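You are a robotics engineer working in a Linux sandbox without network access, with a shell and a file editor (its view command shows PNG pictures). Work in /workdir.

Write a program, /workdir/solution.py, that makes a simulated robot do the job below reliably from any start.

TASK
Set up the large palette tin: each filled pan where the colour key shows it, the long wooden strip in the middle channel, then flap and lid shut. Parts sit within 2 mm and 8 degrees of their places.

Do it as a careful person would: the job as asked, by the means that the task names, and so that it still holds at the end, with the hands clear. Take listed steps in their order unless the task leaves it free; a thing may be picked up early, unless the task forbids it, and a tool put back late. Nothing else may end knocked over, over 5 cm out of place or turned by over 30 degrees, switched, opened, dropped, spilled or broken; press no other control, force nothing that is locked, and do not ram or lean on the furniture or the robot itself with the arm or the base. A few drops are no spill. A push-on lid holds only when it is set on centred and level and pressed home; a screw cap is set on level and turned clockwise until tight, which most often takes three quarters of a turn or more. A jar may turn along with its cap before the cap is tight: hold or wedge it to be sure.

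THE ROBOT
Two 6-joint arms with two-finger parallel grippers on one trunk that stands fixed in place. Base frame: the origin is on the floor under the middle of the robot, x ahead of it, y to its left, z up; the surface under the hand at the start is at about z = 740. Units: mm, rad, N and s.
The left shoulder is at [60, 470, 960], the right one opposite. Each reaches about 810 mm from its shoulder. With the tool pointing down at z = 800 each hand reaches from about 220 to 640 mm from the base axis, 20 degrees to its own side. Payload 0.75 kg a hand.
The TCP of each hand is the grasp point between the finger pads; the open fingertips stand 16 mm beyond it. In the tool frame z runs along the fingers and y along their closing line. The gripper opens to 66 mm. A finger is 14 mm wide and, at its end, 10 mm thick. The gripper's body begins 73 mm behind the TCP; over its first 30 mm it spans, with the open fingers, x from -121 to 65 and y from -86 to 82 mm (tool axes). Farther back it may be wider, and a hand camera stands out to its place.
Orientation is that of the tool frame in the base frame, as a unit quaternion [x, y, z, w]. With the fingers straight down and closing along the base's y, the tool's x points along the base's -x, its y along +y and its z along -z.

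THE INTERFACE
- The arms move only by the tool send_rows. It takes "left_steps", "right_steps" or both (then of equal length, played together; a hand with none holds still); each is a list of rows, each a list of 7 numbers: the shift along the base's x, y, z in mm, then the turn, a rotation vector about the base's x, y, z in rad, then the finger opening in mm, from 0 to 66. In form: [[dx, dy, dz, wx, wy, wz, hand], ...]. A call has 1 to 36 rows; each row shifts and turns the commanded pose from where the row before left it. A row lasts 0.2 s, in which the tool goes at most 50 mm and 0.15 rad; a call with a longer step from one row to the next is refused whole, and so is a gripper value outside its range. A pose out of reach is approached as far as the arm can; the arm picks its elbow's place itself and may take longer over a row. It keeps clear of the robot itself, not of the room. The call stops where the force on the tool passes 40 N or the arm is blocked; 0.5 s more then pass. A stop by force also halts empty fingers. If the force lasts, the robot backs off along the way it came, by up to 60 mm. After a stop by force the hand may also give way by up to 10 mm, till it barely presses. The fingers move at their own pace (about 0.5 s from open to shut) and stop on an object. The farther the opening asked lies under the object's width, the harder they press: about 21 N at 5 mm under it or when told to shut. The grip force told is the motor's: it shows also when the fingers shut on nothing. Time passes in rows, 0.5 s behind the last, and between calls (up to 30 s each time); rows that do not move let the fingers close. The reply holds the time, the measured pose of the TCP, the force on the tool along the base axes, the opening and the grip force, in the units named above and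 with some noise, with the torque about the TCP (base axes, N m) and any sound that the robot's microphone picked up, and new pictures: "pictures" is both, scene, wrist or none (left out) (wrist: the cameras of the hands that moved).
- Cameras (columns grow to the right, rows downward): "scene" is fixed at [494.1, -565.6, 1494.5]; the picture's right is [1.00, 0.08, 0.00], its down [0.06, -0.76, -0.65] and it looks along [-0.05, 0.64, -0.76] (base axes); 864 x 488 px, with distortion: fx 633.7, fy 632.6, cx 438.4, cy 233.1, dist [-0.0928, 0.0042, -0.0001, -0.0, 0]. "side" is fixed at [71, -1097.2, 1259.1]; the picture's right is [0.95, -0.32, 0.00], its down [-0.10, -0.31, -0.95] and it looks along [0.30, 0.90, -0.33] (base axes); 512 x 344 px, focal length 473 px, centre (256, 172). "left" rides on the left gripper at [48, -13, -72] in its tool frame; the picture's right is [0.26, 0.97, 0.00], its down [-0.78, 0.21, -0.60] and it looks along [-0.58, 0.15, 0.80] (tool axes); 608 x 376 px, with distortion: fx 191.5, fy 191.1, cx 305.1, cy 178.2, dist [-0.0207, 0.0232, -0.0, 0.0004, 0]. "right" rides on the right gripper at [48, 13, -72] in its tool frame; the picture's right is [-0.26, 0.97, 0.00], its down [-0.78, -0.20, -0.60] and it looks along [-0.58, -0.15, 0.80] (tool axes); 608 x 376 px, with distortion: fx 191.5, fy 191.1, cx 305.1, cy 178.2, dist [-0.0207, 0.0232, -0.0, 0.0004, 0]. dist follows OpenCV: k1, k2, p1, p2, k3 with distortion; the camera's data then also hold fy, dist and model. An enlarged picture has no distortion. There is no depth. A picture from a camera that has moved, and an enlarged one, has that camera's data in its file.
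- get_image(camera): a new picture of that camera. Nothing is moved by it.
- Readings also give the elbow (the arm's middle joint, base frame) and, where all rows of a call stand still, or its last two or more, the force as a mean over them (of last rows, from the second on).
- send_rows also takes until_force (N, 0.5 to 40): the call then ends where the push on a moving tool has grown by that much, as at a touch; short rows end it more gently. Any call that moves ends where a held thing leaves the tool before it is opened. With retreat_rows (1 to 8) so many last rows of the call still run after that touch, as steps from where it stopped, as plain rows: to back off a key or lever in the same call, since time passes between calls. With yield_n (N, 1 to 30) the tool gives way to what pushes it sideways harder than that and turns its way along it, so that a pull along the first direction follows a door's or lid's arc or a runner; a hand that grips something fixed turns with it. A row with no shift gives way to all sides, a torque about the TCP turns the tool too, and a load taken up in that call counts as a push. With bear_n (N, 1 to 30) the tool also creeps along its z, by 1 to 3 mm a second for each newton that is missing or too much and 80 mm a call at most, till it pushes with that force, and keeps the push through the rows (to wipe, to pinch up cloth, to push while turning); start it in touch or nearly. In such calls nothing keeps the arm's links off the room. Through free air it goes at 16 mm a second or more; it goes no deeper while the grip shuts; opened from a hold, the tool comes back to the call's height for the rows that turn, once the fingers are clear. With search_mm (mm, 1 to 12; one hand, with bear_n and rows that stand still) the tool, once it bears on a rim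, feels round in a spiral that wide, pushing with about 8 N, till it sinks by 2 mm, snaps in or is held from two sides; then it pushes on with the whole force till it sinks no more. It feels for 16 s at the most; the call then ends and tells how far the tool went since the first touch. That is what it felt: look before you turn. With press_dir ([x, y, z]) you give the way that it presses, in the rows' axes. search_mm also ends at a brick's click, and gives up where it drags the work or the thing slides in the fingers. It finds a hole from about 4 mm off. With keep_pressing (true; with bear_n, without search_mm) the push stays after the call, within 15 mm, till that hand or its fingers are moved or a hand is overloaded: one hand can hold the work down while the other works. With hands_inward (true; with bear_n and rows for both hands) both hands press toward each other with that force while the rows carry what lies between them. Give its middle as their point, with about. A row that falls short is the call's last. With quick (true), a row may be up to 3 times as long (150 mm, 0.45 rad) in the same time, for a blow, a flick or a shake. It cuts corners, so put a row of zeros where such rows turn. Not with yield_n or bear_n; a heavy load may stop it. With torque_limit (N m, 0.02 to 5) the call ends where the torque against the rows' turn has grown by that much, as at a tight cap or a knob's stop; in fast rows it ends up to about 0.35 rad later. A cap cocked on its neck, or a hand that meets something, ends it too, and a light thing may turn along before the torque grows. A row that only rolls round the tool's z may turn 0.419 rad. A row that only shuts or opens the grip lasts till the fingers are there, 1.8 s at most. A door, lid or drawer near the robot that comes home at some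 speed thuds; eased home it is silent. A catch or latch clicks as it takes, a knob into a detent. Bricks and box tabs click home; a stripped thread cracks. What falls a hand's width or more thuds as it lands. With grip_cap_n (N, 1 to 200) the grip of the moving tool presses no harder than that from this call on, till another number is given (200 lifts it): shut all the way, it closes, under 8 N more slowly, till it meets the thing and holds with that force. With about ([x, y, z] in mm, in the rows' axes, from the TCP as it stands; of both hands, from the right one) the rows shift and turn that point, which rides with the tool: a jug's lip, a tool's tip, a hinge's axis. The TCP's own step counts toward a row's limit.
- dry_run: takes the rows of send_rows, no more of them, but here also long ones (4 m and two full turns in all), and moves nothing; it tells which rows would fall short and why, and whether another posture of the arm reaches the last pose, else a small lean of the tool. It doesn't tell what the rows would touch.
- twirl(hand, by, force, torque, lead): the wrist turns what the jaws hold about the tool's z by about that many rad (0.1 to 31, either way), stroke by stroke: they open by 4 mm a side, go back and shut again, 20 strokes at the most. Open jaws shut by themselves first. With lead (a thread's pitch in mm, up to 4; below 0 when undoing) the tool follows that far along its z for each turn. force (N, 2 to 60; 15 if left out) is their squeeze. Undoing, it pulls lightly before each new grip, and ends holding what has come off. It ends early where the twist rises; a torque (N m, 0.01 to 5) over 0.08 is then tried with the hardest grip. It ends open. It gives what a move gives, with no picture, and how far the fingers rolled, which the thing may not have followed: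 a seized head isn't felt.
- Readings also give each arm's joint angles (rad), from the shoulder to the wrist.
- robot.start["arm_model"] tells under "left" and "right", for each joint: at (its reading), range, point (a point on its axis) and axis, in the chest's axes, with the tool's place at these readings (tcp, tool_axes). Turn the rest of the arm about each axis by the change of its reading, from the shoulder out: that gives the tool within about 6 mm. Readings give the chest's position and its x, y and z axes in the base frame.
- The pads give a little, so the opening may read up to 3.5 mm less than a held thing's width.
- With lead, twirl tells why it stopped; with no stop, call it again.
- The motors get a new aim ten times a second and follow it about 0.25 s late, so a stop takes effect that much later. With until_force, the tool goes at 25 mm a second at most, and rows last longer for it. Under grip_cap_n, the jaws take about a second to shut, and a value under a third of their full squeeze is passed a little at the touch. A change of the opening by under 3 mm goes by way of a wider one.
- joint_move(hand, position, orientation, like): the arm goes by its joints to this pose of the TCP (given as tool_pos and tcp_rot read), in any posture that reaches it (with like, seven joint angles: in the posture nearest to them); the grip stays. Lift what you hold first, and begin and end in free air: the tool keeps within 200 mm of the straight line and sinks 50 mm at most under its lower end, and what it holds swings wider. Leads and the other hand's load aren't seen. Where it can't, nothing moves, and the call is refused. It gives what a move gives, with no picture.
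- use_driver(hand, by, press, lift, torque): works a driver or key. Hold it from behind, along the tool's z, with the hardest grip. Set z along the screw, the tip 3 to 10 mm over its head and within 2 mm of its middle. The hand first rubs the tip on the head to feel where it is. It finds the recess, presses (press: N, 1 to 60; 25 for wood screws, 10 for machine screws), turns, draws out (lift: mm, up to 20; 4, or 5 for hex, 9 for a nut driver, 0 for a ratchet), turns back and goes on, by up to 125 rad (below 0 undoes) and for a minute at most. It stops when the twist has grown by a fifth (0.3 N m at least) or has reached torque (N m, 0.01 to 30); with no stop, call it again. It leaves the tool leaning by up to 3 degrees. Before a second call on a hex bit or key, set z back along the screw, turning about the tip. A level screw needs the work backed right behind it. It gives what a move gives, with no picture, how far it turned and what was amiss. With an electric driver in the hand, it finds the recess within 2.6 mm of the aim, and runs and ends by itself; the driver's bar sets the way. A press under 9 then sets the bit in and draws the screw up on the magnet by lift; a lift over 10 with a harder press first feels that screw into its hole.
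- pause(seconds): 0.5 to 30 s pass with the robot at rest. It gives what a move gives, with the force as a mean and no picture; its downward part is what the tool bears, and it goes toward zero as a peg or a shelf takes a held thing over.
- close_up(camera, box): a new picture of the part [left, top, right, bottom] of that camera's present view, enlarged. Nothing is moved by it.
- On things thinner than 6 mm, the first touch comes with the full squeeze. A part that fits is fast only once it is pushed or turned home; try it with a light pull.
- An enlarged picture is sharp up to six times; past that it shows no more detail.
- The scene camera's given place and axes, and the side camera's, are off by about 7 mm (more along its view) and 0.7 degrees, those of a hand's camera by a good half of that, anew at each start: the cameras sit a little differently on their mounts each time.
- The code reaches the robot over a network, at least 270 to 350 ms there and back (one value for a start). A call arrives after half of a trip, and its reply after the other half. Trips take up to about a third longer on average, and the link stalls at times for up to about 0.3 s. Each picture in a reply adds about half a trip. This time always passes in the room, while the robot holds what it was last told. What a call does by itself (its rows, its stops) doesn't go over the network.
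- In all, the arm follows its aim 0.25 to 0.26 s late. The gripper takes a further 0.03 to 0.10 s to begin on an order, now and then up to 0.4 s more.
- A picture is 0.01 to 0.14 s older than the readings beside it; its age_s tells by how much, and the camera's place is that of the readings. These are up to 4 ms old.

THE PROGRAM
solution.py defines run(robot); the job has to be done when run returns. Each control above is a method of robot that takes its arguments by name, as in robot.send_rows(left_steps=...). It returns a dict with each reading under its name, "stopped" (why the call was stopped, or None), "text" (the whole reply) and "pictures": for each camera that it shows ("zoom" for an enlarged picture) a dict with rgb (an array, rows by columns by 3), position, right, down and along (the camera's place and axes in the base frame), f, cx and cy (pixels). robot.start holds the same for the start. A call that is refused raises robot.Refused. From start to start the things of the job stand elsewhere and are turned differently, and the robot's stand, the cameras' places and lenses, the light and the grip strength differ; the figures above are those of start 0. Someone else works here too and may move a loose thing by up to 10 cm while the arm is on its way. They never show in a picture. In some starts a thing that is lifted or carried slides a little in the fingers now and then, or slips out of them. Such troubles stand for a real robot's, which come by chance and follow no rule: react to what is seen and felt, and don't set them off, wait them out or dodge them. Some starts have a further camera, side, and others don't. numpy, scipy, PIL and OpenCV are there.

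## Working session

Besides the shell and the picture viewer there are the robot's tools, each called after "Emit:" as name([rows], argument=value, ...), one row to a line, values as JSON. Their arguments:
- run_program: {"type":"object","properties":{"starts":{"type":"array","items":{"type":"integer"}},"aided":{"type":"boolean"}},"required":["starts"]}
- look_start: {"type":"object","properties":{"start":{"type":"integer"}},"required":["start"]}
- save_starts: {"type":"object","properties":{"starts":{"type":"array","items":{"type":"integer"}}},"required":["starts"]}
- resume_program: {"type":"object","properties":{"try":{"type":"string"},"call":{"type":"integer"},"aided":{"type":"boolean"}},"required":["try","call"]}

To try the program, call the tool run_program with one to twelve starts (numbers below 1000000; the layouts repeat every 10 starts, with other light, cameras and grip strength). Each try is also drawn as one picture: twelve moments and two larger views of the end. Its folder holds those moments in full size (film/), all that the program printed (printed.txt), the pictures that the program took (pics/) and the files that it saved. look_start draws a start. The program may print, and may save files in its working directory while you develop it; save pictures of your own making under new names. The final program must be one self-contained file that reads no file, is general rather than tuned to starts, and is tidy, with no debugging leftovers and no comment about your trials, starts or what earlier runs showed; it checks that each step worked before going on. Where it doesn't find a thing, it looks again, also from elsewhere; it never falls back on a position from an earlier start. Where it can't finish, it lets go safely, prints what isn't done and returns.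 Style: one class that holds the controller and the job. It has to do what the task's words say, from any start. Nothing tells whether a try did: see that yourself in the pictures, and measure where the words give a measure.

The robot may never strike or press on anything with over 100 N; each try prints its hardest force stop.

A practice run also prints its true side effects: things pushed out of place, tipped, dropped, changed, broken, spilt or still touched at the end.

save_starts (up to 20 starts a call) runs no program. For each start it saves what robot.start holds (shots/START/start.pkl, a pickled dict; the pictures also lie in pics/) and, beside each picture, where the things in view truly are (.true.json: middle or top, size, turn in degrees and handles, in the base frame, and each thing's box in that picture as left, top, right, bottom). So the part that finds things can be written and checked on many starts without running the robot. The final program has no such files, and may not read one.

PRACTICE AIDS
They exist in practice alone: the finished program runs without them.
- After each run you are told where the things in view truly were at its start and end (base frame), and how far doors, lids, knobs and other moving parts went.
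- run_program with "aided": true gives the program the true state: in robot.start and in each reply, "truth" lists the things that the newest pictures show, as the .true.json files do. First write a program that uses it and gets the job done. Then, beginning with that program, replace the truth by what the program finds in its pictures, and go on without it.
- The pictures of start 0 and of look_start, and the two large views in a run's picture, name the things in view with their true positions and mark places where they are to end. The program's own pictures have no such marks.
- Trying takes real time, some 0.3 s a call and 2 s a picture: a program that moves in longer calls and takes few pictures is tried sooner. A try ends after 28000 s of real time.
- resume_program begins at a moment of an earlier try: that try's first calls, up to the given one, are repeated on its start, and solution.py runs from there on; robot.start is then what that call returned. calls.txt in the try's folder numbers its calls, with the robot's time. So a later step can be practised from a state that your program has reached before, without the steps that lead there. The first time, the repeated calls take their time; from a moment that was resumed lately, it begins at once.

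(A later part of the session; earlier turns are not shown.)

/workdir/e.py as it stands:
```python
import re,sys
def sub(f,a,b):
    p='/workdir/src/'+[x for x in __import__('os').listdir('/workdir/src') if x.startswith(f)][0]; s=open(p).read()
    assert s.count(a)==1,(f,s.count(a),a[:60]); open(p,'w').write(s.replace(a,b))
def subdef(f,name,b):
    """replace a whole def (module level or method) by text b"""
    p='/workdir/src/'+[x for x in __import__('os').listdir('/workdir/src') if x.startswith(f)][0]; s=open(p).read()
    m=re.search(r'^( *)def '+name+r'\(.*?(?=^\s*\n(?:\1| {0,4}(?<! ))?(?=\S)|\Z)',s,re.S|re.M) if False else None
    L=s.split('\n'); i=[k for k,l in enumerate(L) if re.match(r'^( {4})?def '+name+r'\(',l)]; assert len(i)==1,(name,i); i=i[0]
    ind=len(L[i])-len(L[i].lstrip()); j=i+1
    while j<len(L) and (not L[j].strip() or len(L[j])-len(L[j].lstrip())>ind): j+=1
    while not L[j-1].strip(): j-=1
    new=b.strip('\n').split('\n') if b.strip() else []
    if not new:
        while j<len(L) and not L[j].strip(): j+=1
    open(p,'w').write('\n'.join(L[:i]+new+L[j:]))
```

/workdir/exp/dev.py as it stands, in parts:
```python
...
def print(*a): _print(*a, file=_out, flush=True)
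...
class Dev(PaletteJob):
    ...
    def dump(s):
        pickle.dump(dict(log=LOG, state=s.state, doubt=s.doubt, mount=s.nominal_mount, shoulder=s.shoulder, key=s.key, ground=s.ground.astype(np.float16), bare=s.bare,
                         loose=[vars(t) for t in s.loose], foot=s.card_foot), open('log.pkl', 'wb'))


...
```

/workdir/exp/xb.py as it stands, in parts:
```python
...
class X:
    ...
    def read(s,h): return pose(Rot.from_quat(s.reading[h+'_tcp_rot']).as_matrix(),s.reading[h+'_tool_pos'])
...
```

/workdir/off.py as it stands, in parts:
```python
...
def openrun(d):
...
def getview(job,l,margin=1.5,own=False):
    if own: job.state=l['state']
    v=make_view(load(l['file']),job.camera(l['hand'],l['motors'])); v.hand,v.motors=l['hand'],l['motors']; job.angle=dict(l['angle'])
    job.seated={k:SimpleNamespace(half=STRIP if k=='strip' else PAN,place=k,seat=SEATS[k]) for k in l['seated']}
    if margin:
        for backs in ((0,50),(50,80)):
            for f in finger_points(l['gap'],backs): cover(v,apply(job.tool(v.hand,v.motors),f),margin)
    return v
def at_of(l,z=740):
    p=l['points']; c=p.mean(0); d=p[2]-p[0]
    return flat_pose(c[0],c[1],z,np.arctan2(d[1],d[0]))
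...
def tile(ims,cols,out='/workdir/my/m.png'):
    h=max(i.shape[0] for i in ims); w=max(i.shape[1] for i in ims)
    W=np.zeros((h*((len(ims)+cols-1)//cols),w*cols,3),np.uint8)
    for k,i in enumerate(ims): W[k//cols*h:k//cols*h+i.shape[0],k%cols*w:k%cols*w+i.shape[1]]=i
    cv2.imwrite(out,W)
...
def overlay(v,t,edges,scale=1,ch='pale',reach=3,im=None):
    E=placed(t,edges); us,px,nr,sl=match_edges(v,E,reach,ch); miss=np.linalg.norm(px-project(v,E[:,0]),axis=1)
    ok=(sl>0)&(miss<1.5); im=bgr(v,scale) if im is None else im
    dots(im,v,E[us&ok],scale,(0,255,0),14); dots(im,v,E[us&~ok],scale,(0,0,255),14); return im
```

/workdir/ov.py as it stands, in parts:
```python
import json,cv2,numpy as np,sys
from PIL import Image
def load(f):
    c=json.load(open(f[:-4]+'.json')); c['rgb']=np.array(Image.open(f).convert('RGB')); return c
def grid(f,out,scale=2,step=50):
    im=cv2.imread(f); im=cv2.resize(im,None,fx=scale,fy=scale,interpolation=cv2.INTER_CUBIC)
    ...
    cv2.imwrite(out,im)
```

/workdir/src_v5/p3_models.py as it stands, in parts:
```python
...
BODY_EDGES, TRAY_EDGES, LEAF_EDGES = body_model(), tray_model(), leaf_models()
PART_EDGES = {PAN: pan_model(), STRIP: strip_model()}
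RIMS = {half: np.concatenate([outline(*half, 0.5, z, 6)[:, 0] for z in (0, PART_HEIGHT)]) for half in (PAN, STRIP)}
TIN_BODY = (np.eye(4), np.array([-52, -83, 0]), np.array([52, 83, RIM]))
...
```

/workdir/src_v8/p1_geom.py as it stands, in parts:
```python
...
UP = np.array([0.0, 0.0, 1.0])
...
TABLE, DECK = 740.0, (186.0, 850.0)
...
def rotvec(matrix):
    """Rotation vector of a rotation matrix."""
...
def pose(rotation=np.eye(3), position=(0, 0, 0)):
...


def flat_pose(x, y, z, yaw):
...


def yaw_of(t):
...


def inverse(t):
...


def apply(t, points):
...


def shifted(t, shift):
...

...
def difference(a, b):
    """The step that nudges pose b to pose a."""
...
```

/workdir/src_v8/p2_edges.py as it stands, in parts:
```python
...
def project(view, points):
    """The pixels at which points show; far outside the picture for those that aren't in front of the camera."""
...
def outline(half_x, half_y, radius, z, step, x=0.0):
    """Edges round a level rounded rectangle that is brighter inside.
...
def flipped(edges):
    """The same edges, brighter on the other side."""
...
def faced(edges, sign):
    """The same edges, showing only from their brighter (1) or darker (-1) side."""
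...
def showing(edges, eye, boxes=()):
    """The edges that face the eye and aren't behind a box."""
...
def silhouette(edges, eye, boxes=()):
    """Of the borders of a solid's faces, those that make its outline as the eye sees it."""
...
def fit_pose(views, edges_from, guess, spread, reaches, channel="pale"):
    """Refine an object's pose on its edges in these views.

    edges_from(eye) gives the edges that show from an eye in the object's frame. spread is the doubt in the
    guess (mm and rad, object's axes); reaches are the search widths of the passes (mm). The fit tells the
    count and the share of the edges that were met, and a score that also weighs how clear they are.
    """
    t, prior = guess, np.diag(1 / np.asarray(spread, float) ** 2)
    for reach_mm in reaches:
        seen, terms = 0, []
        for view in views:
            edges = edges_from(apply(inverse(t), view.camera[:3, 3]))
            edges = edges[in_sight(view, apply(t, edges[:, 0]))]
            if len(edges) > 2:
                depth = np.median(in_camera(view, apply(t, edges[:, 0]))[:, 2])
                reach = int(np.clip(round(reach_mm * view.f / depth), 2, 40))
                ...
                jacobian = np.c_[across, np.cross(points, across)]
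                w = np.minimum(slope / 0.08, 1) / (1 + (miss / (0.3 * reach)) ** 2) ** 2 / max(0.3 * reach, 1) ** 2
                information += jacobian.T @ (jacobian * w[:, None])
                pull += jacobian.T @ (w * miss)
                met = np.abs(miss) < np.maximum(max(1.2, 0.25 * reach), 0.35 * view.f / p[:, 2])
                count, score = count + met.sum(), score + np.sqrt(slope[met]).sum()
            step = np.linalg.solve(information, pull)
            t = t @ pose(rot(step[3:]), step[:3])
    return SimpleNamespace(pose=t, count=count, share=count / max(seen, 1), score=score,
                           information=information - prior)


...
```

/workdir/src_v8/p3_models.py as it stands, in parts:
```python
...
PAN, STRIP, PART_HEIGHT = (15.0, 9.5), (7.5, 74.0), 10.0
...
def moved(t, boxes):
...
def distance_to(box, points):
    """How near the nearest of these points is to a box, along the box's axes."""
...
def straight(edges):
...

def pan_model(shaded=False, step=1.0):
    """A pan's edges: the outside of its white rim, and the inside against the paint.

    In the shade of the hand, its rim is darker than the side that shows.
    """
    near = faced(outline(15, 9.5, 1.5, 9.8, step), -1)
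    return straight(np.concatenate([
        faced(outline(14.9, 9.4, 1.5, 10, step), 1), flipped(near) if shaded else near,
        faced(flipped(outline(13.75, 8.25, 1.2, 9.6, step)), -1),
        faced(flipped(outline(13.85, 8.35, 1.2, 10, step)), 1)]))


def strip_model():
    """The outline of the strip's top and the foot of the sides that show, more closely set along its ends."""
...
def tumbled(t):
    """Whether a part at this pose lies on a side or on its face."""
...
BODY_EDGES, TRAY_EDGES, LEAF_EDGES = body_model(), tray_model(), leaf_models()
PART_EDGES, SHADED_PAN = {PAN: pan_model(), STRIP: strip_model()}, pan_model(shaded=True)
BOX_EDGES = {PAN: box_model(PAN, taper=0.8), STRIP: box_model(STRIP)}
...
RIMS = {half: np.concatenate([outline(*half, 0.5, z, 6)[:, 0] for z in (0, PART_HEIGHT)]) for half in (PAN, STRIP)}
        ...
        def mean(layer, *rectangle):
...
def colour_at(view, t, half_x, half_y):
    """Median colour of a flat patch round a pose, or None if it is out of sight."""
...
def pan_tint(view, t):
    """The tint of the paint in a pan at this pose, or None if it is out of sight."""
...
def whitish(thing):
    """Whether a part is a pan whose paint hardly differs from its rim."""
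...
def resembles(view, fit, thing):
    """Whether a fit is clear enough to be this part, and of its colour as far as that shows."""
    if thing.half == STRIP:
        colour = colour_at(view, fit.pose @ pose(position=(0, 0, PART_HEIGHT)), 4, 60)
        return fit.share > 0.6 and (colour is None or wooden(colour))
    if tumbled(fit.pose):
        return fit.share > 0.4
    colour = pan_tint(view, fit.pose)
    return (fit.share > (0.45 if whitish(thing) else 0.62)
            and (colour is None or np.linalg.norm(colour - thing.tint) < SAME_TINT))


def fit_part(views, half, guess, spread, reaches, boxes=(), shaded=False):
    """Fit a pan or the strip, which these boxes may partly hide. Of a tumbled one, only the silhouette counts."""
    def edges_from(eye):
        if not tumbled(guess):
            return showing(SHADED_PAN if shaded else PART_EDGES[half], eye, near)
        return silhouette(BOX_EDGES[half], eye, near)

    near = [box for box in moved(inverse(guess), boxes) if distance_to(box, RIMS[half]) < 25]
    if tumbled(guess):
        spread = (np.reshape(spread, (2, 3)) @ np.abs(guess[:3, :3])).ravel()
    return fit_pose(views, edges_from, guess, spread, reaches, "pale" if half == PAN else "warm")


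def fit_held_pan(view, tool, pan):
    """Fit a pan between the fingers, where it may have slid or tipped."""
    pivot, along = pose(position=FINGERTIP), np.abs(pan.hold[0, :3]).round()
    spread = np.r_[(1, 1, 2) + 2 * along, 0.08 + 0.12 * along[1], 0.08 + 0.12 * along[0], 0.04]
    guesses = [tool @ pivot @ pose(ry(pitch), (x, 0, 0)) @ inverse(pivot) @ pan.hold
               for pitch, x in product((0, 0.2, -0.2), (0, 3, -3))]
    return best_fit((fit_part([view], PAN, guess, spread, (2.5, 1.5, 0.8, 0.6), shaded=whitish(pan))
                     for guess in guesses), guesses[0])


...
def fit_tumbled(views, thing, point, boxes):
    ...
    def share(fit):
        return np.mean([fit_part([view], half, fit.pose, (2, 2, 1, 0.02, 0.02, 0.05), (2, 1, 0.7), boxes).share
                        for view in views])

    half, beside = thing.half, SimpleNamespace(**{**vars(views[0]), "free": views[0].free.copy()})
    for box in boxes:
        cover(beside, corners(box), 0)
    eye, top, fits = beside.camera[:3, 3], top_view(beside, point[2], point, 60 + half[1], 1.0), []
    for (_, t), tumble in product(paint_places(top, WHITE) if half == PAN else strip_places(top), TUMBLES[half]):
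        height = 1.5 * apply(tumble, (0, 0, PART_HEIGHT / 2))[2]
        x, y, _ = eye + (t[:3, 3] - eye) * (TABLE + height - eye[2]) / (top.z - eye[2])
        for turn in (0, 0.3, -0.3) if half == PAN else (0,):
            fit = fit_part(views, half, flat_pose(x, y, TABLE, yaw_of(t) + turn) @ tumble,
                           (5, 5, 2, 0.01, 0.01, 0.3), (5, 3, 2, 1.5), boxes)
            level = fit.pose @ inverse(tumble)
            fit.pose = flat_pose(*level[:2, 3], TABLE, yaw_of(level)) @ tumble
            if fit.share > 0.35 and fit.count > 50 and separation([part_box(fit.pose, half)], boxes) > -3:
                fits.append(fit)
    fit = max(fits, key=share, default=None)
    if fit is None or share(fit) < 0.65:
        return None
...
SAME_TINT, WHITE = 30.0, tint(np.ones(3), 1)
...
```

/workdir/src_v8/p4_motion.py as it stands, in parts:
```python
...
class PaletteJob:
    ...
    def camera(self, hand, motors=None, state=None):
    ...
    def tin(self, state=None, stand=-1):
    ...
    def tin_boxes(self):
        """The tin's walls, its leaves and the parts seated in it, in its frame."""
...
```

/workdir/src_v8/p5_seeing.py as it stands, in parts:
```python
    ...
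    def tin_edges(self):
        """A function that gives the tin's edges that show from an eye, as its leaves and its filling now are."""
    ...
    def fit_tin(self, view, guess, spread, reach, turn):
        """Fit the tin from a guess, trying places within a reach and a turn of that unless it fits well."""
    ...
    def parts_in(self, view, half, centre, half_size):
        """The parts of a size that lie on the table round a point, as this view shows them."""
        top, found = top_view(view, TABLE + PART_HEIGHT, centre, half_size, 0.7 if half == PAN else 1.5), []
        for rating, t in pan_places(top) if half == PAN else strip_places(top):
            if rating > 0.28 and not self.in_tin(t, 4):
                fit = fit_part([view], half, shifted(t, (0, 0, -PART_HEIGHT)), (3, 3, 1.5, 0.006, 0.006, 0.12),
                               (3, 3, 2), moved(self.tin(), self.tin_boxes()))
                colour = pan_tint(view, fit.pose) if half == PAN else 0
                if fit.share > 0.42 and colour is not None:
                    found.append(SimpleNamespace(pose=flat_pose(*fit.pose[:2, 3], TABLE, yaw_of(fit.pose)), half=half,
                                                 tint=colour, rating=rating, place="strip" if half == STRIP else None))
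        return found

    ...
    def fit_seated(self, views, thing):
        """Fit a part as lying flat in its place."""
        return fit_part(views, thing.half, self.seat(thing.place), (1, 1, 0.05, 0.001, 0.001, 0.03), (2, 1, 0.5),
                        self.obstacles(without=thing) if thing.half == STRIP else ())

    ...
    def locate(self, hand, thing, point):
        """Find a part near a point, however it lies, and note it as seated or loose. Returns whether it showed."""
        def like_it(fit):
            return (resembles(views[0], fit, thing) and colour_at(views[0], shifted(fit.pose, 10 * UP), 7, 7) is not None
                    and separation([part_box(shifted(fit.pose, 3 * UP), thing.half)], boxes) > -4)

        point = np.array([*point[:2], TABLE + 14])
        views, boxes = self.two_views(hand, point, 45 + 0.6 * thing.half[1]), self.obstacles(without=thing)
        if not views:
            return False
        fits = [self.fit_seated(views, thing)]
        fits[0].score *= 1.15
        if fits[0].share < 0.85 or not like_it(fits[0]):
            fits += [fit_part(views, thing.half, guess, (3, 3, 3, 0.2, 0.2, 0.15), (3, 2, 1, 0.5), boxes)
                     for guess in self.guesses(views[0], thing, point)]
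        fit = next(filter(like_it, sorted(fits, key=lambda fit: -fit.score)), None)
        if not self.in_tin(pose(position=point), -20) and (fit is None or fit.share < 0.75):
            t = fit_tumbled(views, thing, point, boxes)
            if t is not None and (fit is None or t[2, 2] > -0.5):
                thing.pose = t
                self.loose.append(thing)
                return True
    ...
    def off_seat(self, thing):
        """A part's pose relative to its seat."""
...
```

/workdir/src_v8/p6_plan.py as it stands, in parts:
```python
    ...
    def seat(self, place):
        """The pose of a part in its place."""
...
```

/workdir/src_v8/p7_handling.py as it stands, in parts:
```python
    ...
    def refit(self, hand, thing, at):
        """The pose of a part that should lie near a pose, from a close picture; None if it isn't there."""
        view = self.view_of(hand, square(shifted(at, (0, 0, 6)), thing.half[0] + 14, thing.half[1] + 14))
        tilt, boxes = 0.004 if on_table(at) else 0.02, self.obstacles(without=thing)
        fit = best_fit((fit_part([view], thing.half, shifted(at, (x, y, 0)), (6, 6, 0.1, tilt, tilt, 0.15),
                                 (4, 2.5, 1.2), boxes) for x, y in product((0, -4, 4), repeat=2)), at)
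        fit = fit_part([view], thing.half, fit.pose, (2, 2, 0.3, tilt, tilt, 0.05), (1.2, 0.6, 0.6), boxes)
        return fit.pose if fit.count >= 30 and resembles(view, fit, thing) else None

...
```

View /workdir/my/m.png

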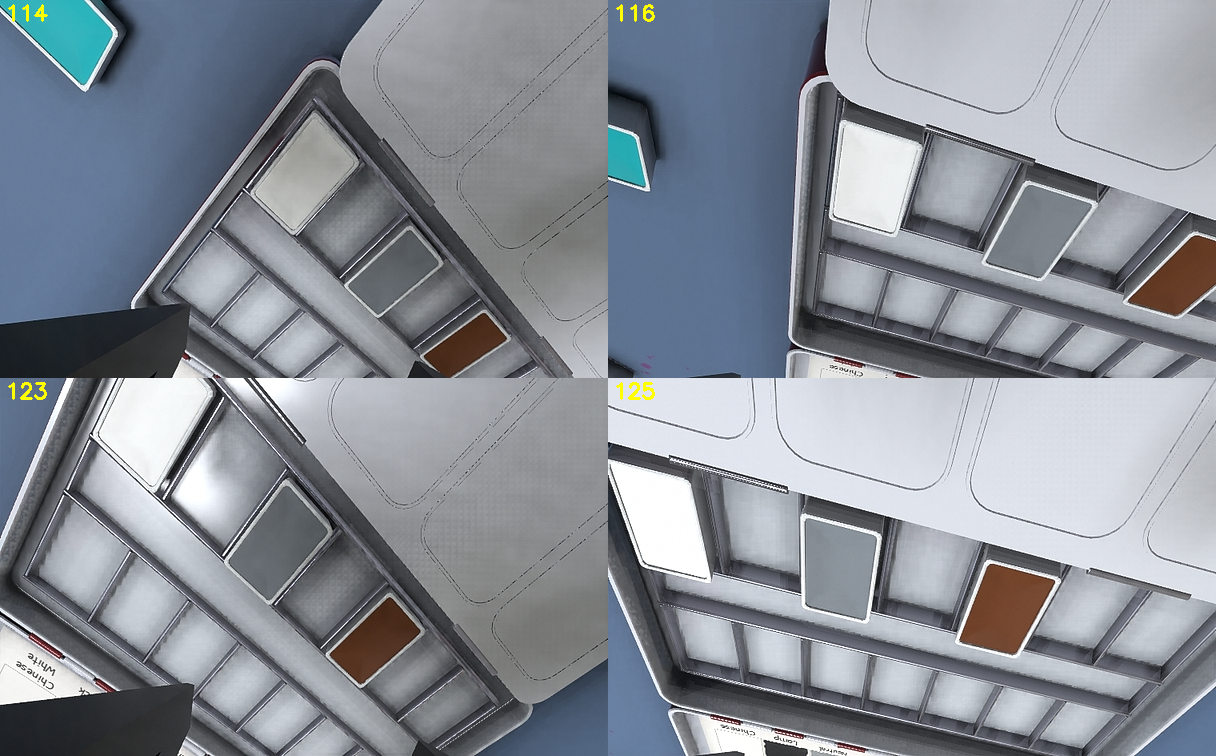

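```bash
cd /workdir && cat > /tmp/ed.py <<'E'
exec(open('/workdir/e.py').read())
subdef('p3','pan_model','''def pan_model(inside=True, shaded=False, step=1.0):
    """A pan's edges: the outside of its white rim and, if its paint stands out from that, the inside.

    In the shade of the hand, its rim is darker than the side that shows.
    """
    near = faced(outline(15, 9.5, 1.5, 9.8, step), -1)
    edges = [faced(outline(14.9, 9.4, 1.5, 10, step), 1), flipped(near) if shaded else near]
    if inside:
        edges += [faced(flipped(outline(13.75, 8.25, 1.2, 9.6, step)), -1),
                  faced(flipped(outline(13.85, 8.35, 1.2, 10, step)), 1)]
    return straight(np.concatenate(edges))
''')
sub('p3','PART_EDGES, SHADED_PAN = {PAN: pan_model(), STRIP: strip_model()}, pan_model(shaded=True)',
 'PART_EDGES = {PAN: pan_model(), STRIP: strip_model()}\nWHITE_PAN, HELD_WHITE_PAN = pan_model(inside=False), pan_model(shaded=True)')
subdef('p3','fit_part','''def fit_part(views, thing, guess, spread, reaches, boxes=(), white=WHITE_PAN):
    """Fit a pan or the strip, which these boxes may partly hide. Of a tumbled one, only the silhouette counts."""
    def edges_from(eye):
        if not tumbled(guess):
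            return showing(white if whitish(thing) else PART_EDGES[thing.half], eye, near)
        return silhouette(BOX_EDGES[thing.half], eye, near)

    near = [box for box in moved(inverse(guess), boxes) if distance_to(box, RIMS[thing.half]) < 25]
    if tumbled(guess):
        spread = (np.reshape(spread, (2, 3)) @ np.abs(guess[:3, :3])).ravel()
    return fit_pose(views, edges_from, guess, spread, reaches, "pale" if thing.half == PAN else "warm")
''')
sub('p3','fit_part([view], PAN, guess, spread, (2.5, 1.5, 0.8, 0.6), shaded=whitish(pan))','fit_part([view], pan, guess, spread, (2.5, 1.5, 0.8, 0.6), white=HELD_WHITE_PAN)')
sub('p3','fit_part([view], half, fit.pose, (2, 2, 1,','fit_part([view], thing, fit.pose, (2, 2, 1,')
sub('p3','fit_part(views, half, flat_pose(','fit_part(views, thing, flat_pose(')
sub('p5','''                fit = fit_part([view], half, shifted(t, (0, 0, -PART_HEIGHT)), (3, 3, 1.5, 0.006, 0.006, 0.12),
                               (3, 3, 2), moved(self.tin(), self.tin_boxes()))
                colour = pan_tint(view, fit.pose) if half == PAN else 0
                if fit.share > 0.42 and colour is not None:
                    found.append(SimpleNamespace(pose=flat_pose(*fit.pose[:2, 3], TABLE, yaw_of(fit.pose)), half=half,
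                                                 tint=colour, rating=rating, place="strip" if half == STRIP else None))
''','''                thing = SimpleNamespace(half=half, tint=np.zeros(3), rating=rating,
                                        place="strip" if half == STRIP else None)
                fit = fit_part([view], thing, shifted(t, (0, 0, -PART_HEIGHT)), (3, 3, 1.5, 0.006, 0.006, 0.12),
                               (3, 3, 2), moved(self.tin(), self.tin_boxes()))
                thing.pose = flat_pose(*fit.pose[:2, 3], TABLE, yaw_of(fit.pose))
                if half == PAN:
                    thing.tint = pan_tint(view, fit.pose)
                if fit.share > 0.42 and thing.tint is not None:
                    found.append(thing)
''')
sub('p5','fit_part(views, thing.half, self.seat(','fit_part(views, thing, self.seat(')
sub('p5','fit_part(views, thing.half, guess,','fit_part(views, thing, guess,')
sub('p7','fit_part([view], thing.half, shifted(at','fit_part([view], thing, shifted(at')
sub('p7','fit_part([view], thing.half, fit.pose','fit_part([view], thing, fit.pose')
E
python3 /tmp/ed.py; grep -n "fit_part(" src/*.py | cut -c1-140
cat > t66.py <<'E'
# white pan: seated share with the outer edges only, slot filled or empty
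from off import *
res=[]
for d in sorted(glob.glob('runs/03[45]*')):
    job,L=openrun(d); W=SimpleNamespace(half=PAN,place=6,tint=job.key[6]); G=SimpleNamespace(half=PAN,place=6,tint=np.zeros(3))
    first=next(l['n'] for l in L if 6 in l['seated'])
    rel=max(l['n'] for l in L if l['held'] and l['held']['place']==6)
    out=[]
    for a,b in zip(L,L[1:]):
        if a['held'] or b['held'] or a['points'].shape!=b['points'].shape or np.abs(a['points']-b['points']).max()>1e-6 or abs(a['points'][0,2]-754)>.1 or a['angle']['flap']: continue
        job.state=a['state']; 
        if np.linalg.norm(job.seat(6)[:2,3]-a['points'].mean(0)[:2])>(50 if np.ptp(a['points'][:,0])<120 else 90): continue
        V=[]
        for l in (a,b):
            v=getview(job,l,1.5,True); f=job.fit_tin(v,job.tin(),(5,5,1,.006,.006,.04),28,.155)
            v.camera=job.tin()@inverse(f.pose)@v.camera; v.local=inverse(job.tin())@v.camera; V.append(v)
        for v in V: v.camera=job.tin()@v.local
        f,g=job.fit_seated(V,W),job.fit_seated(V,G)
        out.append(f"{'FULL' if a['n']>rel else 'empty'}#{a['n']} {f.share:.2f}/{f.count} ({g.share:.2f})")
    print(d[-3:],' | '.join(out),flush=True)
E
python3 t66.py
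```

```text
src/p3_models.py:407:def fit_part(views, thing, guess, spread, reaches, boxes=(), white=WHITE_PAN):
src/p3_models.py:426:    return best_fit((fit_part([view], pan, guess, spread, (2.5, 1.5, 0.8, 0.6), white=HELD_WHITE_PAN)
src/p3_models.py:468:        return np.mean([fit_part([view], thing, fit.pose, (2, 2, 1, 0.02, 0.02, 0.05), (2, 1, 0.7), boxes).share
src/p3_models.py:479:            fit = fit_part(views, thing, flat_pose(x, y, TABLE, yaw_of(t) + turn) @ tumble,
src/p5_seeing.py:213:                fit = fit_part([view], thing, shifted(t, (0, 0, -PART_HEIGHT)), (3, 3, 1.5, 0.006, 0.006, 0.12),
src/p5_seeing.py:316:        return fit_part(views, thing, self.seat(thing.place), (1, 1, 0.05, 0.001, 0.001, 0.03), (2, 1, 0.5),
src/p5_seeing.py:347:            fits += [fit_part(views, thing, guess, (3, 3, 3, 0.2, 0.2, 0.15), (3, 2, 1, 0.5), boxes)
src/p7_handling.py:30:        fit = best_fit((fit_part([view], thing, shifted(at, (x, y, 0)), (6, 6, 0.1, tilt, tilt, 0.15),
src/p7_handling.py:32:        fit = fit_part([view], thing, fit.pose, (2, 2, 0.3, tilt, tilt, 0.05), (1.2, 0.6, 0.6), boxes)
101 empty#69 0.54/78 (0.33) | empty#265 0.38/62 (0.29) | FULL#303 1.00/172 (0.74) | FULL#495 1.00/168 (0.53) | FULL#500 1.00/107 (0.59) | FULL#504 0.91/156 (0.62)
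102 empty#108 0.63/109 (0.39) | empty#290 0.67/34 (0.50) | empty#337 0.45/78 (0.30) | FULL#414 0.84/144 (0.61) | FULL#453 1.00/129 (0.57) | FULL#457 1.00/128 (0.54) | FULL#465 0.77/132 (0.65)
104 empty#227 0.56/97 (0.28) | empty#274 0.42/72 (0.32) | FULL#386 0.94/161 (0.57) | FULL#514 0.93/53 (0.81) | FULL#857 0.83/131 (0.43) | FULL#890 0.96/119 (0.51) | FULL#894 1.00/109 (0.53) | FULL#902 0.95/163 (0.69)
106 empty#149 0.59/101 (0.35) | empty#264 0.54/81 (0.38) | FULL#313 0.95/164 (0.68) | FULL#534 0.73/107 (0.38) | FULL#545 0.85/129 (0.45) | FULL#549 0.85/123 (0.45) | FULL#573 0.81/139 (0.59)
108 FULL#103 0.94/161 (0.60) | FULL#146 0.73/108 (0.49) | FULL#168 0.63/109 (0.41) | FULL#178 0.73/125 (0.46) | FULL#585 0.93/147 (0.56) | FULL#594 0.97/167 (0.55) | FULL#623 1.00/172 (0.58) | FULL#627 0.98/155 (0.57) | FULL#631 0.35/61 (0.35)
109 empty#94 0.58/100 (0.39) | empty#136 0.44/73 (0.29) | FULL#242 1.00/172 (0.63) | FULL#281 0.79/53 (0.76) | FULL#504 1.00/151 (0.53) | FULL#509 1.00/95 (0.55) | FULL#513 1.00/172 (0.76)
120 empty#95 0.54/93 (0.34) | empty#142 0.47/80 (0.30) | FULL#369 0.93/160 (0.63) | FULL#543 0.84/27 (0.61) | FULL#574 1.00/138 (0.53) | FULL#579 1.00/114 (0.53) | FULL#591 1.00/172 (0.67)
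123 empty#134 0.63/109 (0.40) | empty#205 0.66/113 (0.48) | FULL#350 0.95/164 (0.59) | FULL#396 1.00/54 (0.77) | FULL#550 1.00/123 (0.54) | FULL#554 0.87/109 (0.49) | FULL#558 0.92/159 (0.66)
124 empty#185 0.61/105 (0.39) | empty#279 0.52/89 (0.35) | FULL#343 0.78/134 (0.52) | FULL#491 0.78/49 (0.66) | FULL#540 1.00/150 (0.52) | FULL#545 0.91/92 (0.49) | FULL#553 0.78/135 (0.53)
125 empty#91 0.51/87 (0.34) | empty#166 0.58/88 (0.37) | FULL#378 0.99/171 (0.73) | FULL#420 1.00/76 (0.66) | FULL#545 1.00/152 (0.52) | FULL#556 1.00/107 (0.53) | FULL#560 1.00/102 (0.53) | FULL#580 0.98/168 (0.59)
127 empty#70 0.59/101 (0.27) | empty#133 0.42/73 (0.33) | FULL#285 1.00/172 (0.52) | FULL#363 1.00/71 (0.69) | FULL#471 1.00/153 (0.53) | FULL#475 0.82/124 (0.48) | FULL#479 1.00/172 (0.62)
128 empty#94 0.49/73 (0.35) | FULL#114 0.81/140 (0.46) | FULL#123 0.94/131 (0.58) | FULL#173 0.78/135 (0.56) | FULL#512 1.00/157 (0.65) | FULL#578 1.00/136 (0.55) | FULL#582 1.00/129 (0.61) | FULL#586 1.00/172 (0.59)
```

```bash
cd /workdir && cat > t67.py <<'E'
from off import *
ims=[]
for run,n in [a.split('#') for a in sys.argv[1:]]:
    job,L=openrun(run); i=[l['n'] for l in L].index(int(n)); W=SimpleNamespace(half=PAN,place=6,tint=job.key[6]); V=[]
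    for l in L[i:i+2]:
        v=getview(job,l,1.5,True); f=job.fit_tin(v,job.tin(),(5,5,1,.006,.006,.04),28,.155); v.local=inverse(f.pose)@v.camera; V.append(v)
    for v in V: v.camera=job.tin()@v.local
    f=job.fit_seated(V,W)
    for v in V:
        im=overlay(v,f.pose,showing(WHITE_PAN,apply(inverse(f.pose),v.camera[:3,3]))[::2],2)
        c=(project(v,apply(f.pose,(0,0,10)))*2).astype(int); im=cv2.copyMakeBorder(im,200,200,200,200,0)[max(0,c[1]+50):c[1]+350,max(0,c[0]+50):c[0]+350].copy()
        cv2.putText(im,f'{run[-3:]}#{n} {f.share:.2f}',(5,20),0,.6,(0,255,255),2); ims.append(im)
tile(ims,4)
E
python3 t67.py 034_start108#631 034_start108#168 034_start106#534 035_start124#553 035_start128#114 035_start123#205
```

```text
(no output)
```

View /workdir/my/m.png

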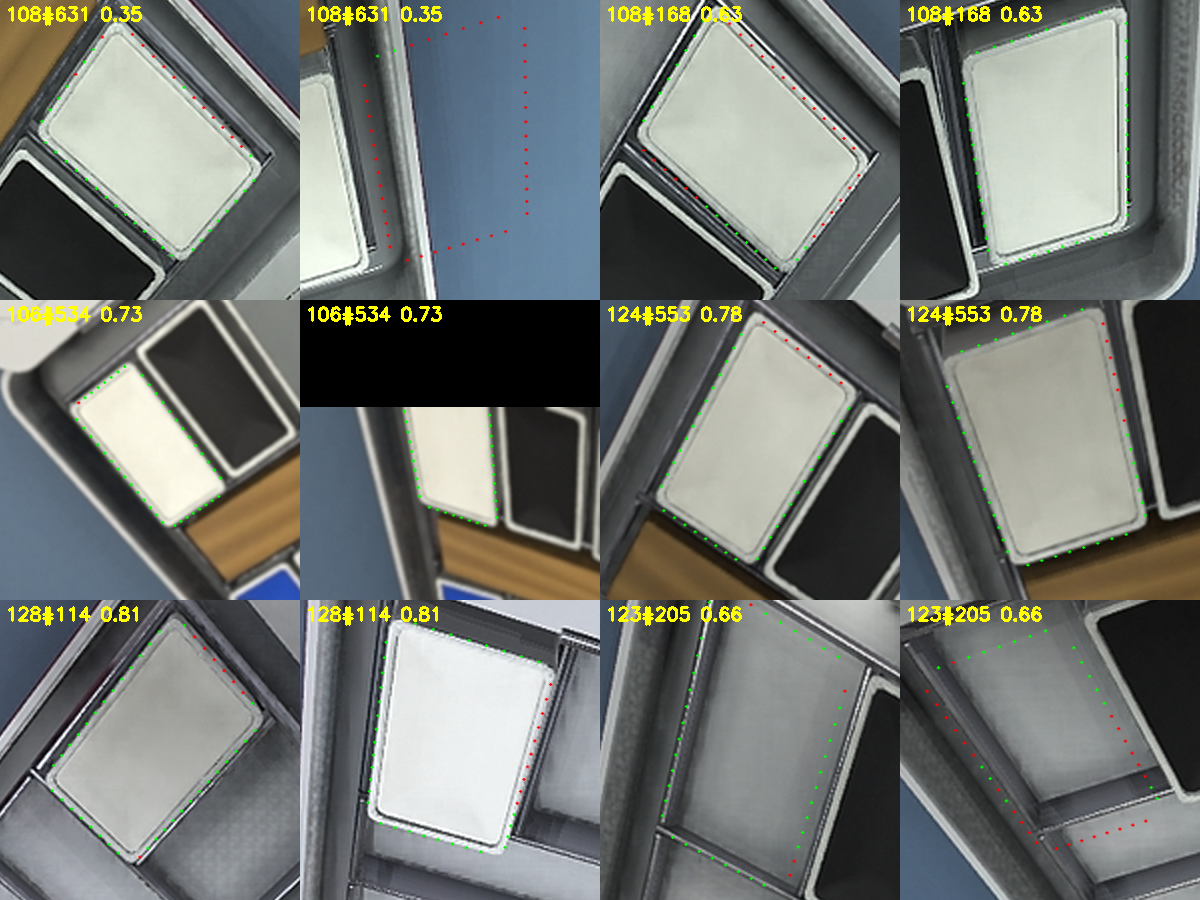

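```bash
cd /workdir && cat > t66.py <<'E'
# white pan: cache view pairs near slot 6, filled or empty
from off import *
C=[]
for d in sorted(glob.glob('runs/03[45]*')):
    job,L=openrun(d)
    rel=max(l['n'] for l in L if l['held'] and l['held']['place']==6)
    for i,(a,b) in enumerate(zip(L,L[1:])):
        if a['held'] or b['held'] or a['points'].shape!=b['points'].shape or np.abs(a['points']-b['points']).max()>1e-6 or abs(a['points'][0,2]-754)>.1 or a['angle']['flap']: continue
        job.state=a['state']; 
        if np.linalg.norm(job.seat(6)[:2,3]-a['points'].mean(0)[:2])>(50 if np.ptp(a['points'][:,0])<120 else 90): continue
        loc=[]
        for l,nx in ((a,b),(b,L[i+2])):
            v=getview(job,l,1.5,True); job.state=nx['state']; v.camera=job.camera(l['hand'],l['motors'])
            f=fit_pose([v],job.tin_edges(),job.tin(),(5,5,1,.006,.006,.04),(2,1,.6)); loc.append(inverse(f.pose)@v.camera)
        C.append((d,i,a['n']>rel,loc))
pickle.dump(C,open('data/white.pkl','wb'))
E
python3 t66.py; cat > t68.py <<'E'
from off import *
C=pickle.load(open('data/white.pkl','rb')); last=None; R={True:[],False:[]}
for d,i,full,loc in C:
    if d!=last: job,L=openrun(d); last=d
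    V=[getview(job,l,1.5,True) for l in L[i:i+2]]
    for v,t in zip(V,loc): v.camera=job.tin()@t
    f=job.fit_seated(V,SimpleNamespace(half=PAN,place=6,tint=job.key[6]))
    R[full].append((round(f.share*f.score/max(f.count,1),2),round(float(f.share),2),d[-3:],L[i]['n']))
print('full',sorted(R[True])[:14]); print('empty',sorted(R[False])[::-1][:10])
E
python3 t68.py | sed 's/np.float64//g'
```

```text
full [((0.38), 0.63, '108', 168), ((0.39), 0.69, '128', 173), ((0.42), 0.79, '109', 281), ((0.42), 0.81, '128', 114), ((0.44), 0.83, '124', 491), ((0.45), 0.81, '106', 534), ((0.45), 0.84, '104', 514), ((0.46), 0.79, '124', 553), ((0.46), 0.84, '102', 414), ((0.46), 0.85, '106', 573), ((0.46), 0.87, '124', 343), ((0.46), 0.94, '104', 386), ((0.48), 0.86, '106', 545), ((0.48), 0.89, '108', 631)]
empty [((0.22), 0.69, '102', 290), ((0.18), 0.64, '123', 134), ((0.17), 0.49, '128', 94), ((0.16), 0.65, '123', 205), ((0.15), 0.65, '102', 108), ((0.15), 0.59, '106', 149), ((0.13), 0.61, '124', 185), ((0.13), 0.6, '127', 70), ((0.13), 0.56, '109', 94), ((0.13), 0.54, '106', 264)]
```

```bash
cd /workdir && cat > /tmp/ed.py <<'E'
exec(open('/workdir/e.py').read())
sub('p2','''    count and the share of the edges that were met, and a score that also weighs how clear they are.
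''','''    count and the share of the edges that were met, and a score that also weighs how clear they are: in all,
    and for each edge in sight (clarity).
''')
sub('p2','''share=count / max(seen, 1), score=score,
                           information=information - prior)''','''share=count / max(seen, 1), score=score,
                           clarity=score / max(seen, 1), information=information - prior)''')
sub('p3','''    return (fit.share > (0.45 if whitish(thing) else 0.62)
            and (colour is None or np.linalg.norm(colour - thing.tint) < SAME_TINT))''','''    return (fit.share > 0.6 and (fit.clarity > 0.3 or not whitish(thing))
            and (colour is None or np.linalg.norm(colour - thing.tint) < SAME_TINT))''')
E
python3 /tmp/ed.py; cat > t69.py <<'E'
from off import *
import time
C=pickle.load(open('data/white.pkl','rb')); last=None; out=Counter()
for d,i,full,loc in C[int(sys.argv[1])::2]:
    if d!=last: job,L=openrun(d); last=d
    V=[getview(job,l,1.5,True) for l in L[i:i+2]]
    for v,t in zip(V,loc): v.camera=job.tin()@t
    if full and np.linalg.norm(job.seat(6)[:2,3]-L[i]['points'].mean(0)[:2])>30: continue
    job.seated.pop(6,None); job.loose=[]; job.two_views=lambda *a:V
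    W=SimpleNamespace(half=PAN,place=6,tint=job.key[6],pose=job.seat(6))
    r=job.locate('left',W,job.seat(6)[:3,3]); k=(full,r,6 in job.seated); out[k]+=1
    if k not in((True,True,True),(False,False,False)): print(d[-3:],L[i]['n'],k,job.off_seat(W)[:3,3],rotvec(job.off_seat(W))*57.3,flush=True)
print(out)
E
(python3 t69.py 0 & python3 t69.py 1; wait)
```

```text
101 265 (False, True, False) [-51.37  -9.76  -2.3 ] [0.   0.   5.38]
102 290 (False, True, False) [50.46 17.58  0.15] [ 0.84 -3.06  0.73]
102 108 (False, True, False) [-33.35  16.54  -1.12] [-10.11   8.89  89.09]
102 337 (False, True, False) [-33.14  52.58   4.59] [-0.2   0.39 89.25]
104 274 (False, True, False) [43.14  3.54  4.49] [-1.23  6.96 -0.26]
106 149 (False, True, False) [-6.58 39.85  1.46] [8.84 0.32 0.33]
106 264 (False, True, False) [44.15  3.98 -0.2 ] [ 4.08 -2.92  0.68]
109 94 (False, True, False) [-2.18  2.69  2.58] [-6.27  1.76  0.68]
109 136 (False, True, False) [-1.55  3.82 -0.11] [ 0.79 -1.88  1.55]
123 134 (False, True, False) [ 2.8  38.68  6.14] [ -0.19 -23.2   -0.04]
124 279 (False, True, False) [0.56 2.72 0.96] [-3.   -3.74  0.29]
123 205 (False, True, False) [-1.54  4.05 -0.47] [ 1.87 -3.13  1.07]
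125 91 (False, True, False) [-39.99  60.    -2.3 ] [  0.     0.   -14.01]
125 166 (False, True, False) [-40.25  58.61  -0.97] [-14.15   1.1  -13.56]
Counter({(True, True, True): 16, (False, True, False): 7, (False, False, False): 3})
128 94 (False, True, False) [-40.47  -9.15   1.92] [-23.04   1.15  -0.08]
Counter({(True, True, True): 11, (False, True, False): 8, (False, False, False): 4})
```

```bash
cd /workdir && cat > t69.py <<'E'
from off import *
C=pickle.load(open('data/white.pkl','rb')); last=None; out=Counter(); rows=[]
_r=resembles; seen=[]
def resembles(v,f,t):
    r=_r(v,f,t); seen.append(f); return r
import off; off.resembles=resembles
for d,i,full,loc in C[int(sys.argv[1])::2]:
    if d!=last: job,L=openrun(d); last=d
    V=[getview(job,l,1.5,True) for l in L[i:i+2]]
    for v,t in zip(V,loc): v.camera=job.tin()@t
    if full and np.linalg.norm(job.seat(6)[:2,3]-L[i]['points'].mean(0)[:2])>30: continue
    job.seated.pop(6,None); job.loose=[]; job.two_views=lambda *a:V
    W=SimpleNamespace(half=PAN,place=6,tint=job.key[6],pose=job.seat(6))
    if full: job.fit_seated=lambda *a:SimpleNamespace(score=0,share=0,clarity=0,pose=np.eye(4))
    r=job.locate('left',W,job.seat(6)[:3,3]); k=(full,r,6 in job.seated); out[k]+=1; f=seen[-1]
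    if r:
        each=[fit_part([v],W,f.pose,(.3,.3,.3,.002,.002,.002),(1,.6)) for v in V]
        rows.append((full,6 in job.seated,d[-3:],L[i]['n'],f'{f.share:.2f} {f.count} cl {f.clarity:.2f} each',[f'{e.share:.2f}/{e.clarity:.2f}' for e in each]))
for r in sorted(rows): print(*r)
E
(python3 t69.py 0 >/tmp/a & python3 t69.py 1 >/tmp/b; wait); cat /tmp/a /tmp/b | sort | tr -d "[]',"
```

```text
False False 101 265 0.93 26 cl 0.50 each 0.33/0.18 0.00/0.00
False False 102 108 1.00 10 cl 0.57 each 0.45/0.25 0.01/0.00
False False 102 290 0.76 131 cl 0.30 each 0.67/0.29 0.83/0.31
False False 102 337 0.85 17 cl 0.55 each 0.38/0.22 0.49/0.29
False False 104 274 0.65 112 cl 0.30 each 0.69/0.31 0.71/0.34
False False 106 149 0.78 124 cl 0.31 each 0.86/0.34 0.63/0.26
False False 106 264 0.78 125 cl 0.30 each 0.67/0.25 0.89/0.37
False False 109 136 0.62 105 cl 0.32 each 0.62/0.34 0.59/0.30
False False 109 94 0.66 113 cl 0.33 each 0.66/0.35 0.62/0.30
False False 123 134 0.74 128 cl 0.32 each 0.76/0.32 0.74/0.32
False False 123 205 0.72 123 cl 0.34 each 0.69/0.35 0.73/0.33
False False 124 279 0.74 127 cl 0.31 each 0.71/0.30 0.77/0.31
False False 125 166 0.75 3 cl 0.43 each 0.05/0.02 0.02/0.00
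False False 125 91 0.75 3 cl 0.42 each 0.03/0.01 0.00/0.00
False False 128 94 0.86 54 cl 0.46 each 0.38/0.20 0.34/0.17
True False 108 103 0.81 139 cl 0.33 each 1.00/0.42 0.64/0.24
True True 101 303 1.00 172 cl 0.56 each 1.00/0.61 1.00/0.51
True True 101 504 1.00 172 cl 0.61 each 1.00/0.64 1.00/0.58
True True 102 414 1.00 172 cl 0.54 each 1.00/0.56 1.00/0.51
True True 102 465 0.97 166 cl 0.58 each 0.97/0.59 1.00/0.59
True True 104 386 0.95 163 cl 0.47 each 1.00/0.55 0.87/0.37
True True 104 902 1.00 172 cl 0.54 each 1.00/0.55 1.00/0.53
True True 106 313 0.99 171 cl 0.50 each 1.00/0.54 1.00/0.47
True True 106 573 0.95 164 cl 0.51 each 0.86/0.44 1.00/0.55
True True 108 168 0.75 129 cl 0.45 each 0.79/0.48 1.00/0.56
True True 108 178 1.00 172 cl 0.60 each 1.00/0.60 1.00/0.60
True True 108 631 0.86 148 cl 0.48 each 0.91/0.50 0.78/0.43
True True 109 242 1.00 172 cl 0.51 each 1.00/0.54 1.00/0.48
True True 109 513 1.00 172 cl 0.63 each 1.00/0.62 1.00/0.63
True True 120 369 1.00 172 cl 0.53 each 1.00/0.57 0.81/0.39
True True 120 591 1.00 172 cl 0.57 each 1.00/0.57 1.00/0.56
True True 123 350 1.00 172 cl 0.54 each 1.00/0.56 1.00/0.51
True True 123 558 1.00 172 cl 0.59 each 1.00/0.59 1.00/0.60
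True True 124 343 1.00 172 cl 0.52 each 1.00/0.57 1.00/0.47
True True 124 553 1.00 172 cl 0.58 each 1.00/0.59 1.00/0.56
True True 125 378 1.00 172 cl 0.50 each 1.00/0.49 1.00/0.50
True True 125 580 1.00 172 cl 0.56 each 1.00/0.56 1.00/0.55
True True 127 285 1.00 172 cl 0.48 each 1.00/0.49 1.00/0.48
True True 127 479 1.00 172 cl 0.56 each 1.00/0.55 1.00/0.58
True True 128 114 0.85 147 cl 0.45 each 0.97/0.46 0.85/0.50
True True 128 173 0.76 131 cl 0.42 each 0.81/0.43 1.00/0.56
True True 128 586 1.00 172 cl 0.56 each 1.00/0.60 1.00/0.53
```

```bash
cd /workdir && cat > /tmp/ed.py <<'E'
exec(open('/workdir/e.py').read())
sub('p2','''    guess (mm and rad, object's axes); reaches are the search widths of the passes (mm). The fit tells the
    count and the share of the edges that were met, and a score that also weighs how clear they are: in all,
    and for each edge in sight (clarity).
''','''    guess (mm and rad, object's axes); reaches are the search widths of the passes (mm). The fit tells how many
    edges were seen, the count and the share of them that were met, and a score that also weighs how clear they are.
''')
sub('p2','''pose=t, count=count, share=count / max(seen, 1), score=score,
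                           clarity=score / max(seen, 1), information''','''pose=t, seen=seen, count=count, share=count / max(seen, 1), score=score,
                           information''')
sub('p3','(fit.clarity > 0.3 or not whitish(thing))','(fit.score > 0.36 * fit.seen or not whitish(thing))')
sub('p3','''    """Whether a fit is clear enough to be this part, and of its colour as far as that shows."""''','''    """Whether a fit is clear enough to be this part, and of its colour as far as that shows.

    Much else is white, so a white pan has to stand out well.
    """''')
sub('p5','''            return (resembles(views[0], fit, thing) and colour_at(views[0], shifted(fit.pose, 10 * UP), 7, 7) is not None
''','''            return (fit.count >= 60 and resembles(views[0], fit, thing)
                    and colour_at(views[0], shifted(fit.pose, 10 * UP), 7, 7) is not None
''')
E
python3 /tmp/ed.py; cat > t70.py <<'E'
from off import *
for d in sorted(glob.glob('runs/03[45]*')):
    job,L=openrun(d); out=[]
    for a,b in zip(L,L[1:]):
        if not a['held'] and b['held'] and b['held']['place']==6:
            v=getview(job,a,1.5,True); job.view_of=lambda *x,**k:v; job.loose=[]
            W=SimpleNamespace(half=PAN,place=6,tint=b['held']['tint']); at=at_of(a)
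            r=job.refit(a['hand'],W,at)
            f=fit_part([v],W,r,(2,2,.3,.004,.004,.05),(1,.6)) if r is not None else None
            out.append(None if r is None else f"{f.share:.2f} {f.count} {f.score/f.seen:.2f} {difference(r,b['held']['pose'])[[0,1,5]]*(1,1,57)}")
    print(d[-3:],out)
E
python3 t70.py; sed -i 's/f.clarity/f.score\/f.seen/; s/e.clarity/e.score\/max(1,e.seen)/; s/share=0,clarity=0/share=0,count=0/; s/if full: job.fit_seated=.*/pass/; s/^    if r:/    if r!=full or (6 in job.seated)!=full:/' t69.py; (python3 t69.py 0 >/tmp/a & python3 t69.py 1 >/tmp/b; wait); cat /tmp/a /tmp/b | sort | tr -d "[]',"
```

```text
101 ['1.00 86 0.59 [-0.    0.02  0.02]', '1.00 81 0.63 [ 0.02 -0.03 -0.06]']
102 ['1.00 86 0.56 [ 0.01 -0.05  0.02]', '1.00 86 0.56 [ 0.06  0.02 -0.02]']
104 ['1.00 86 0.50 [ 0.05  0.02 -0.04]', '0.81 70 0.46 [-0.01  0.58 -0.1 ]']
106 ['1.00 86 0.65 [-0.03 -0.02  0.01]']
108 ['1.00 86 0.57 [ 0.05 -0.03  0.04]']
109 ['1.00 86 0.50 [ 0.03 -0.02 -0.21]']
120 ['1.00 86 0.63 [-0.02 -0.01  0.01]', '1.00 86 0.61 [ 0.02 -0.02 -0.  ]']
123 ['1.00 86 0.49 [ 0.01 -0.01  0.04]', '0.81 65 0.55 [-0.01 -0.    0.02]']
124 ['1.00 86 0.56 [0.36 0.14 0.45]']
125 ['1.00 86 0.45 [-0.34  0.1  -0.2 ]']
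127 ['1.00 86 0.51 [-0.13 -0.43 -0.14]']
128 ['1.00 86 0.58 [ 0.05 -0.04  0.04]']
False False 102 290 0.97 62 cl 0.46 each 1.00/0.49 0.75/0.31
```

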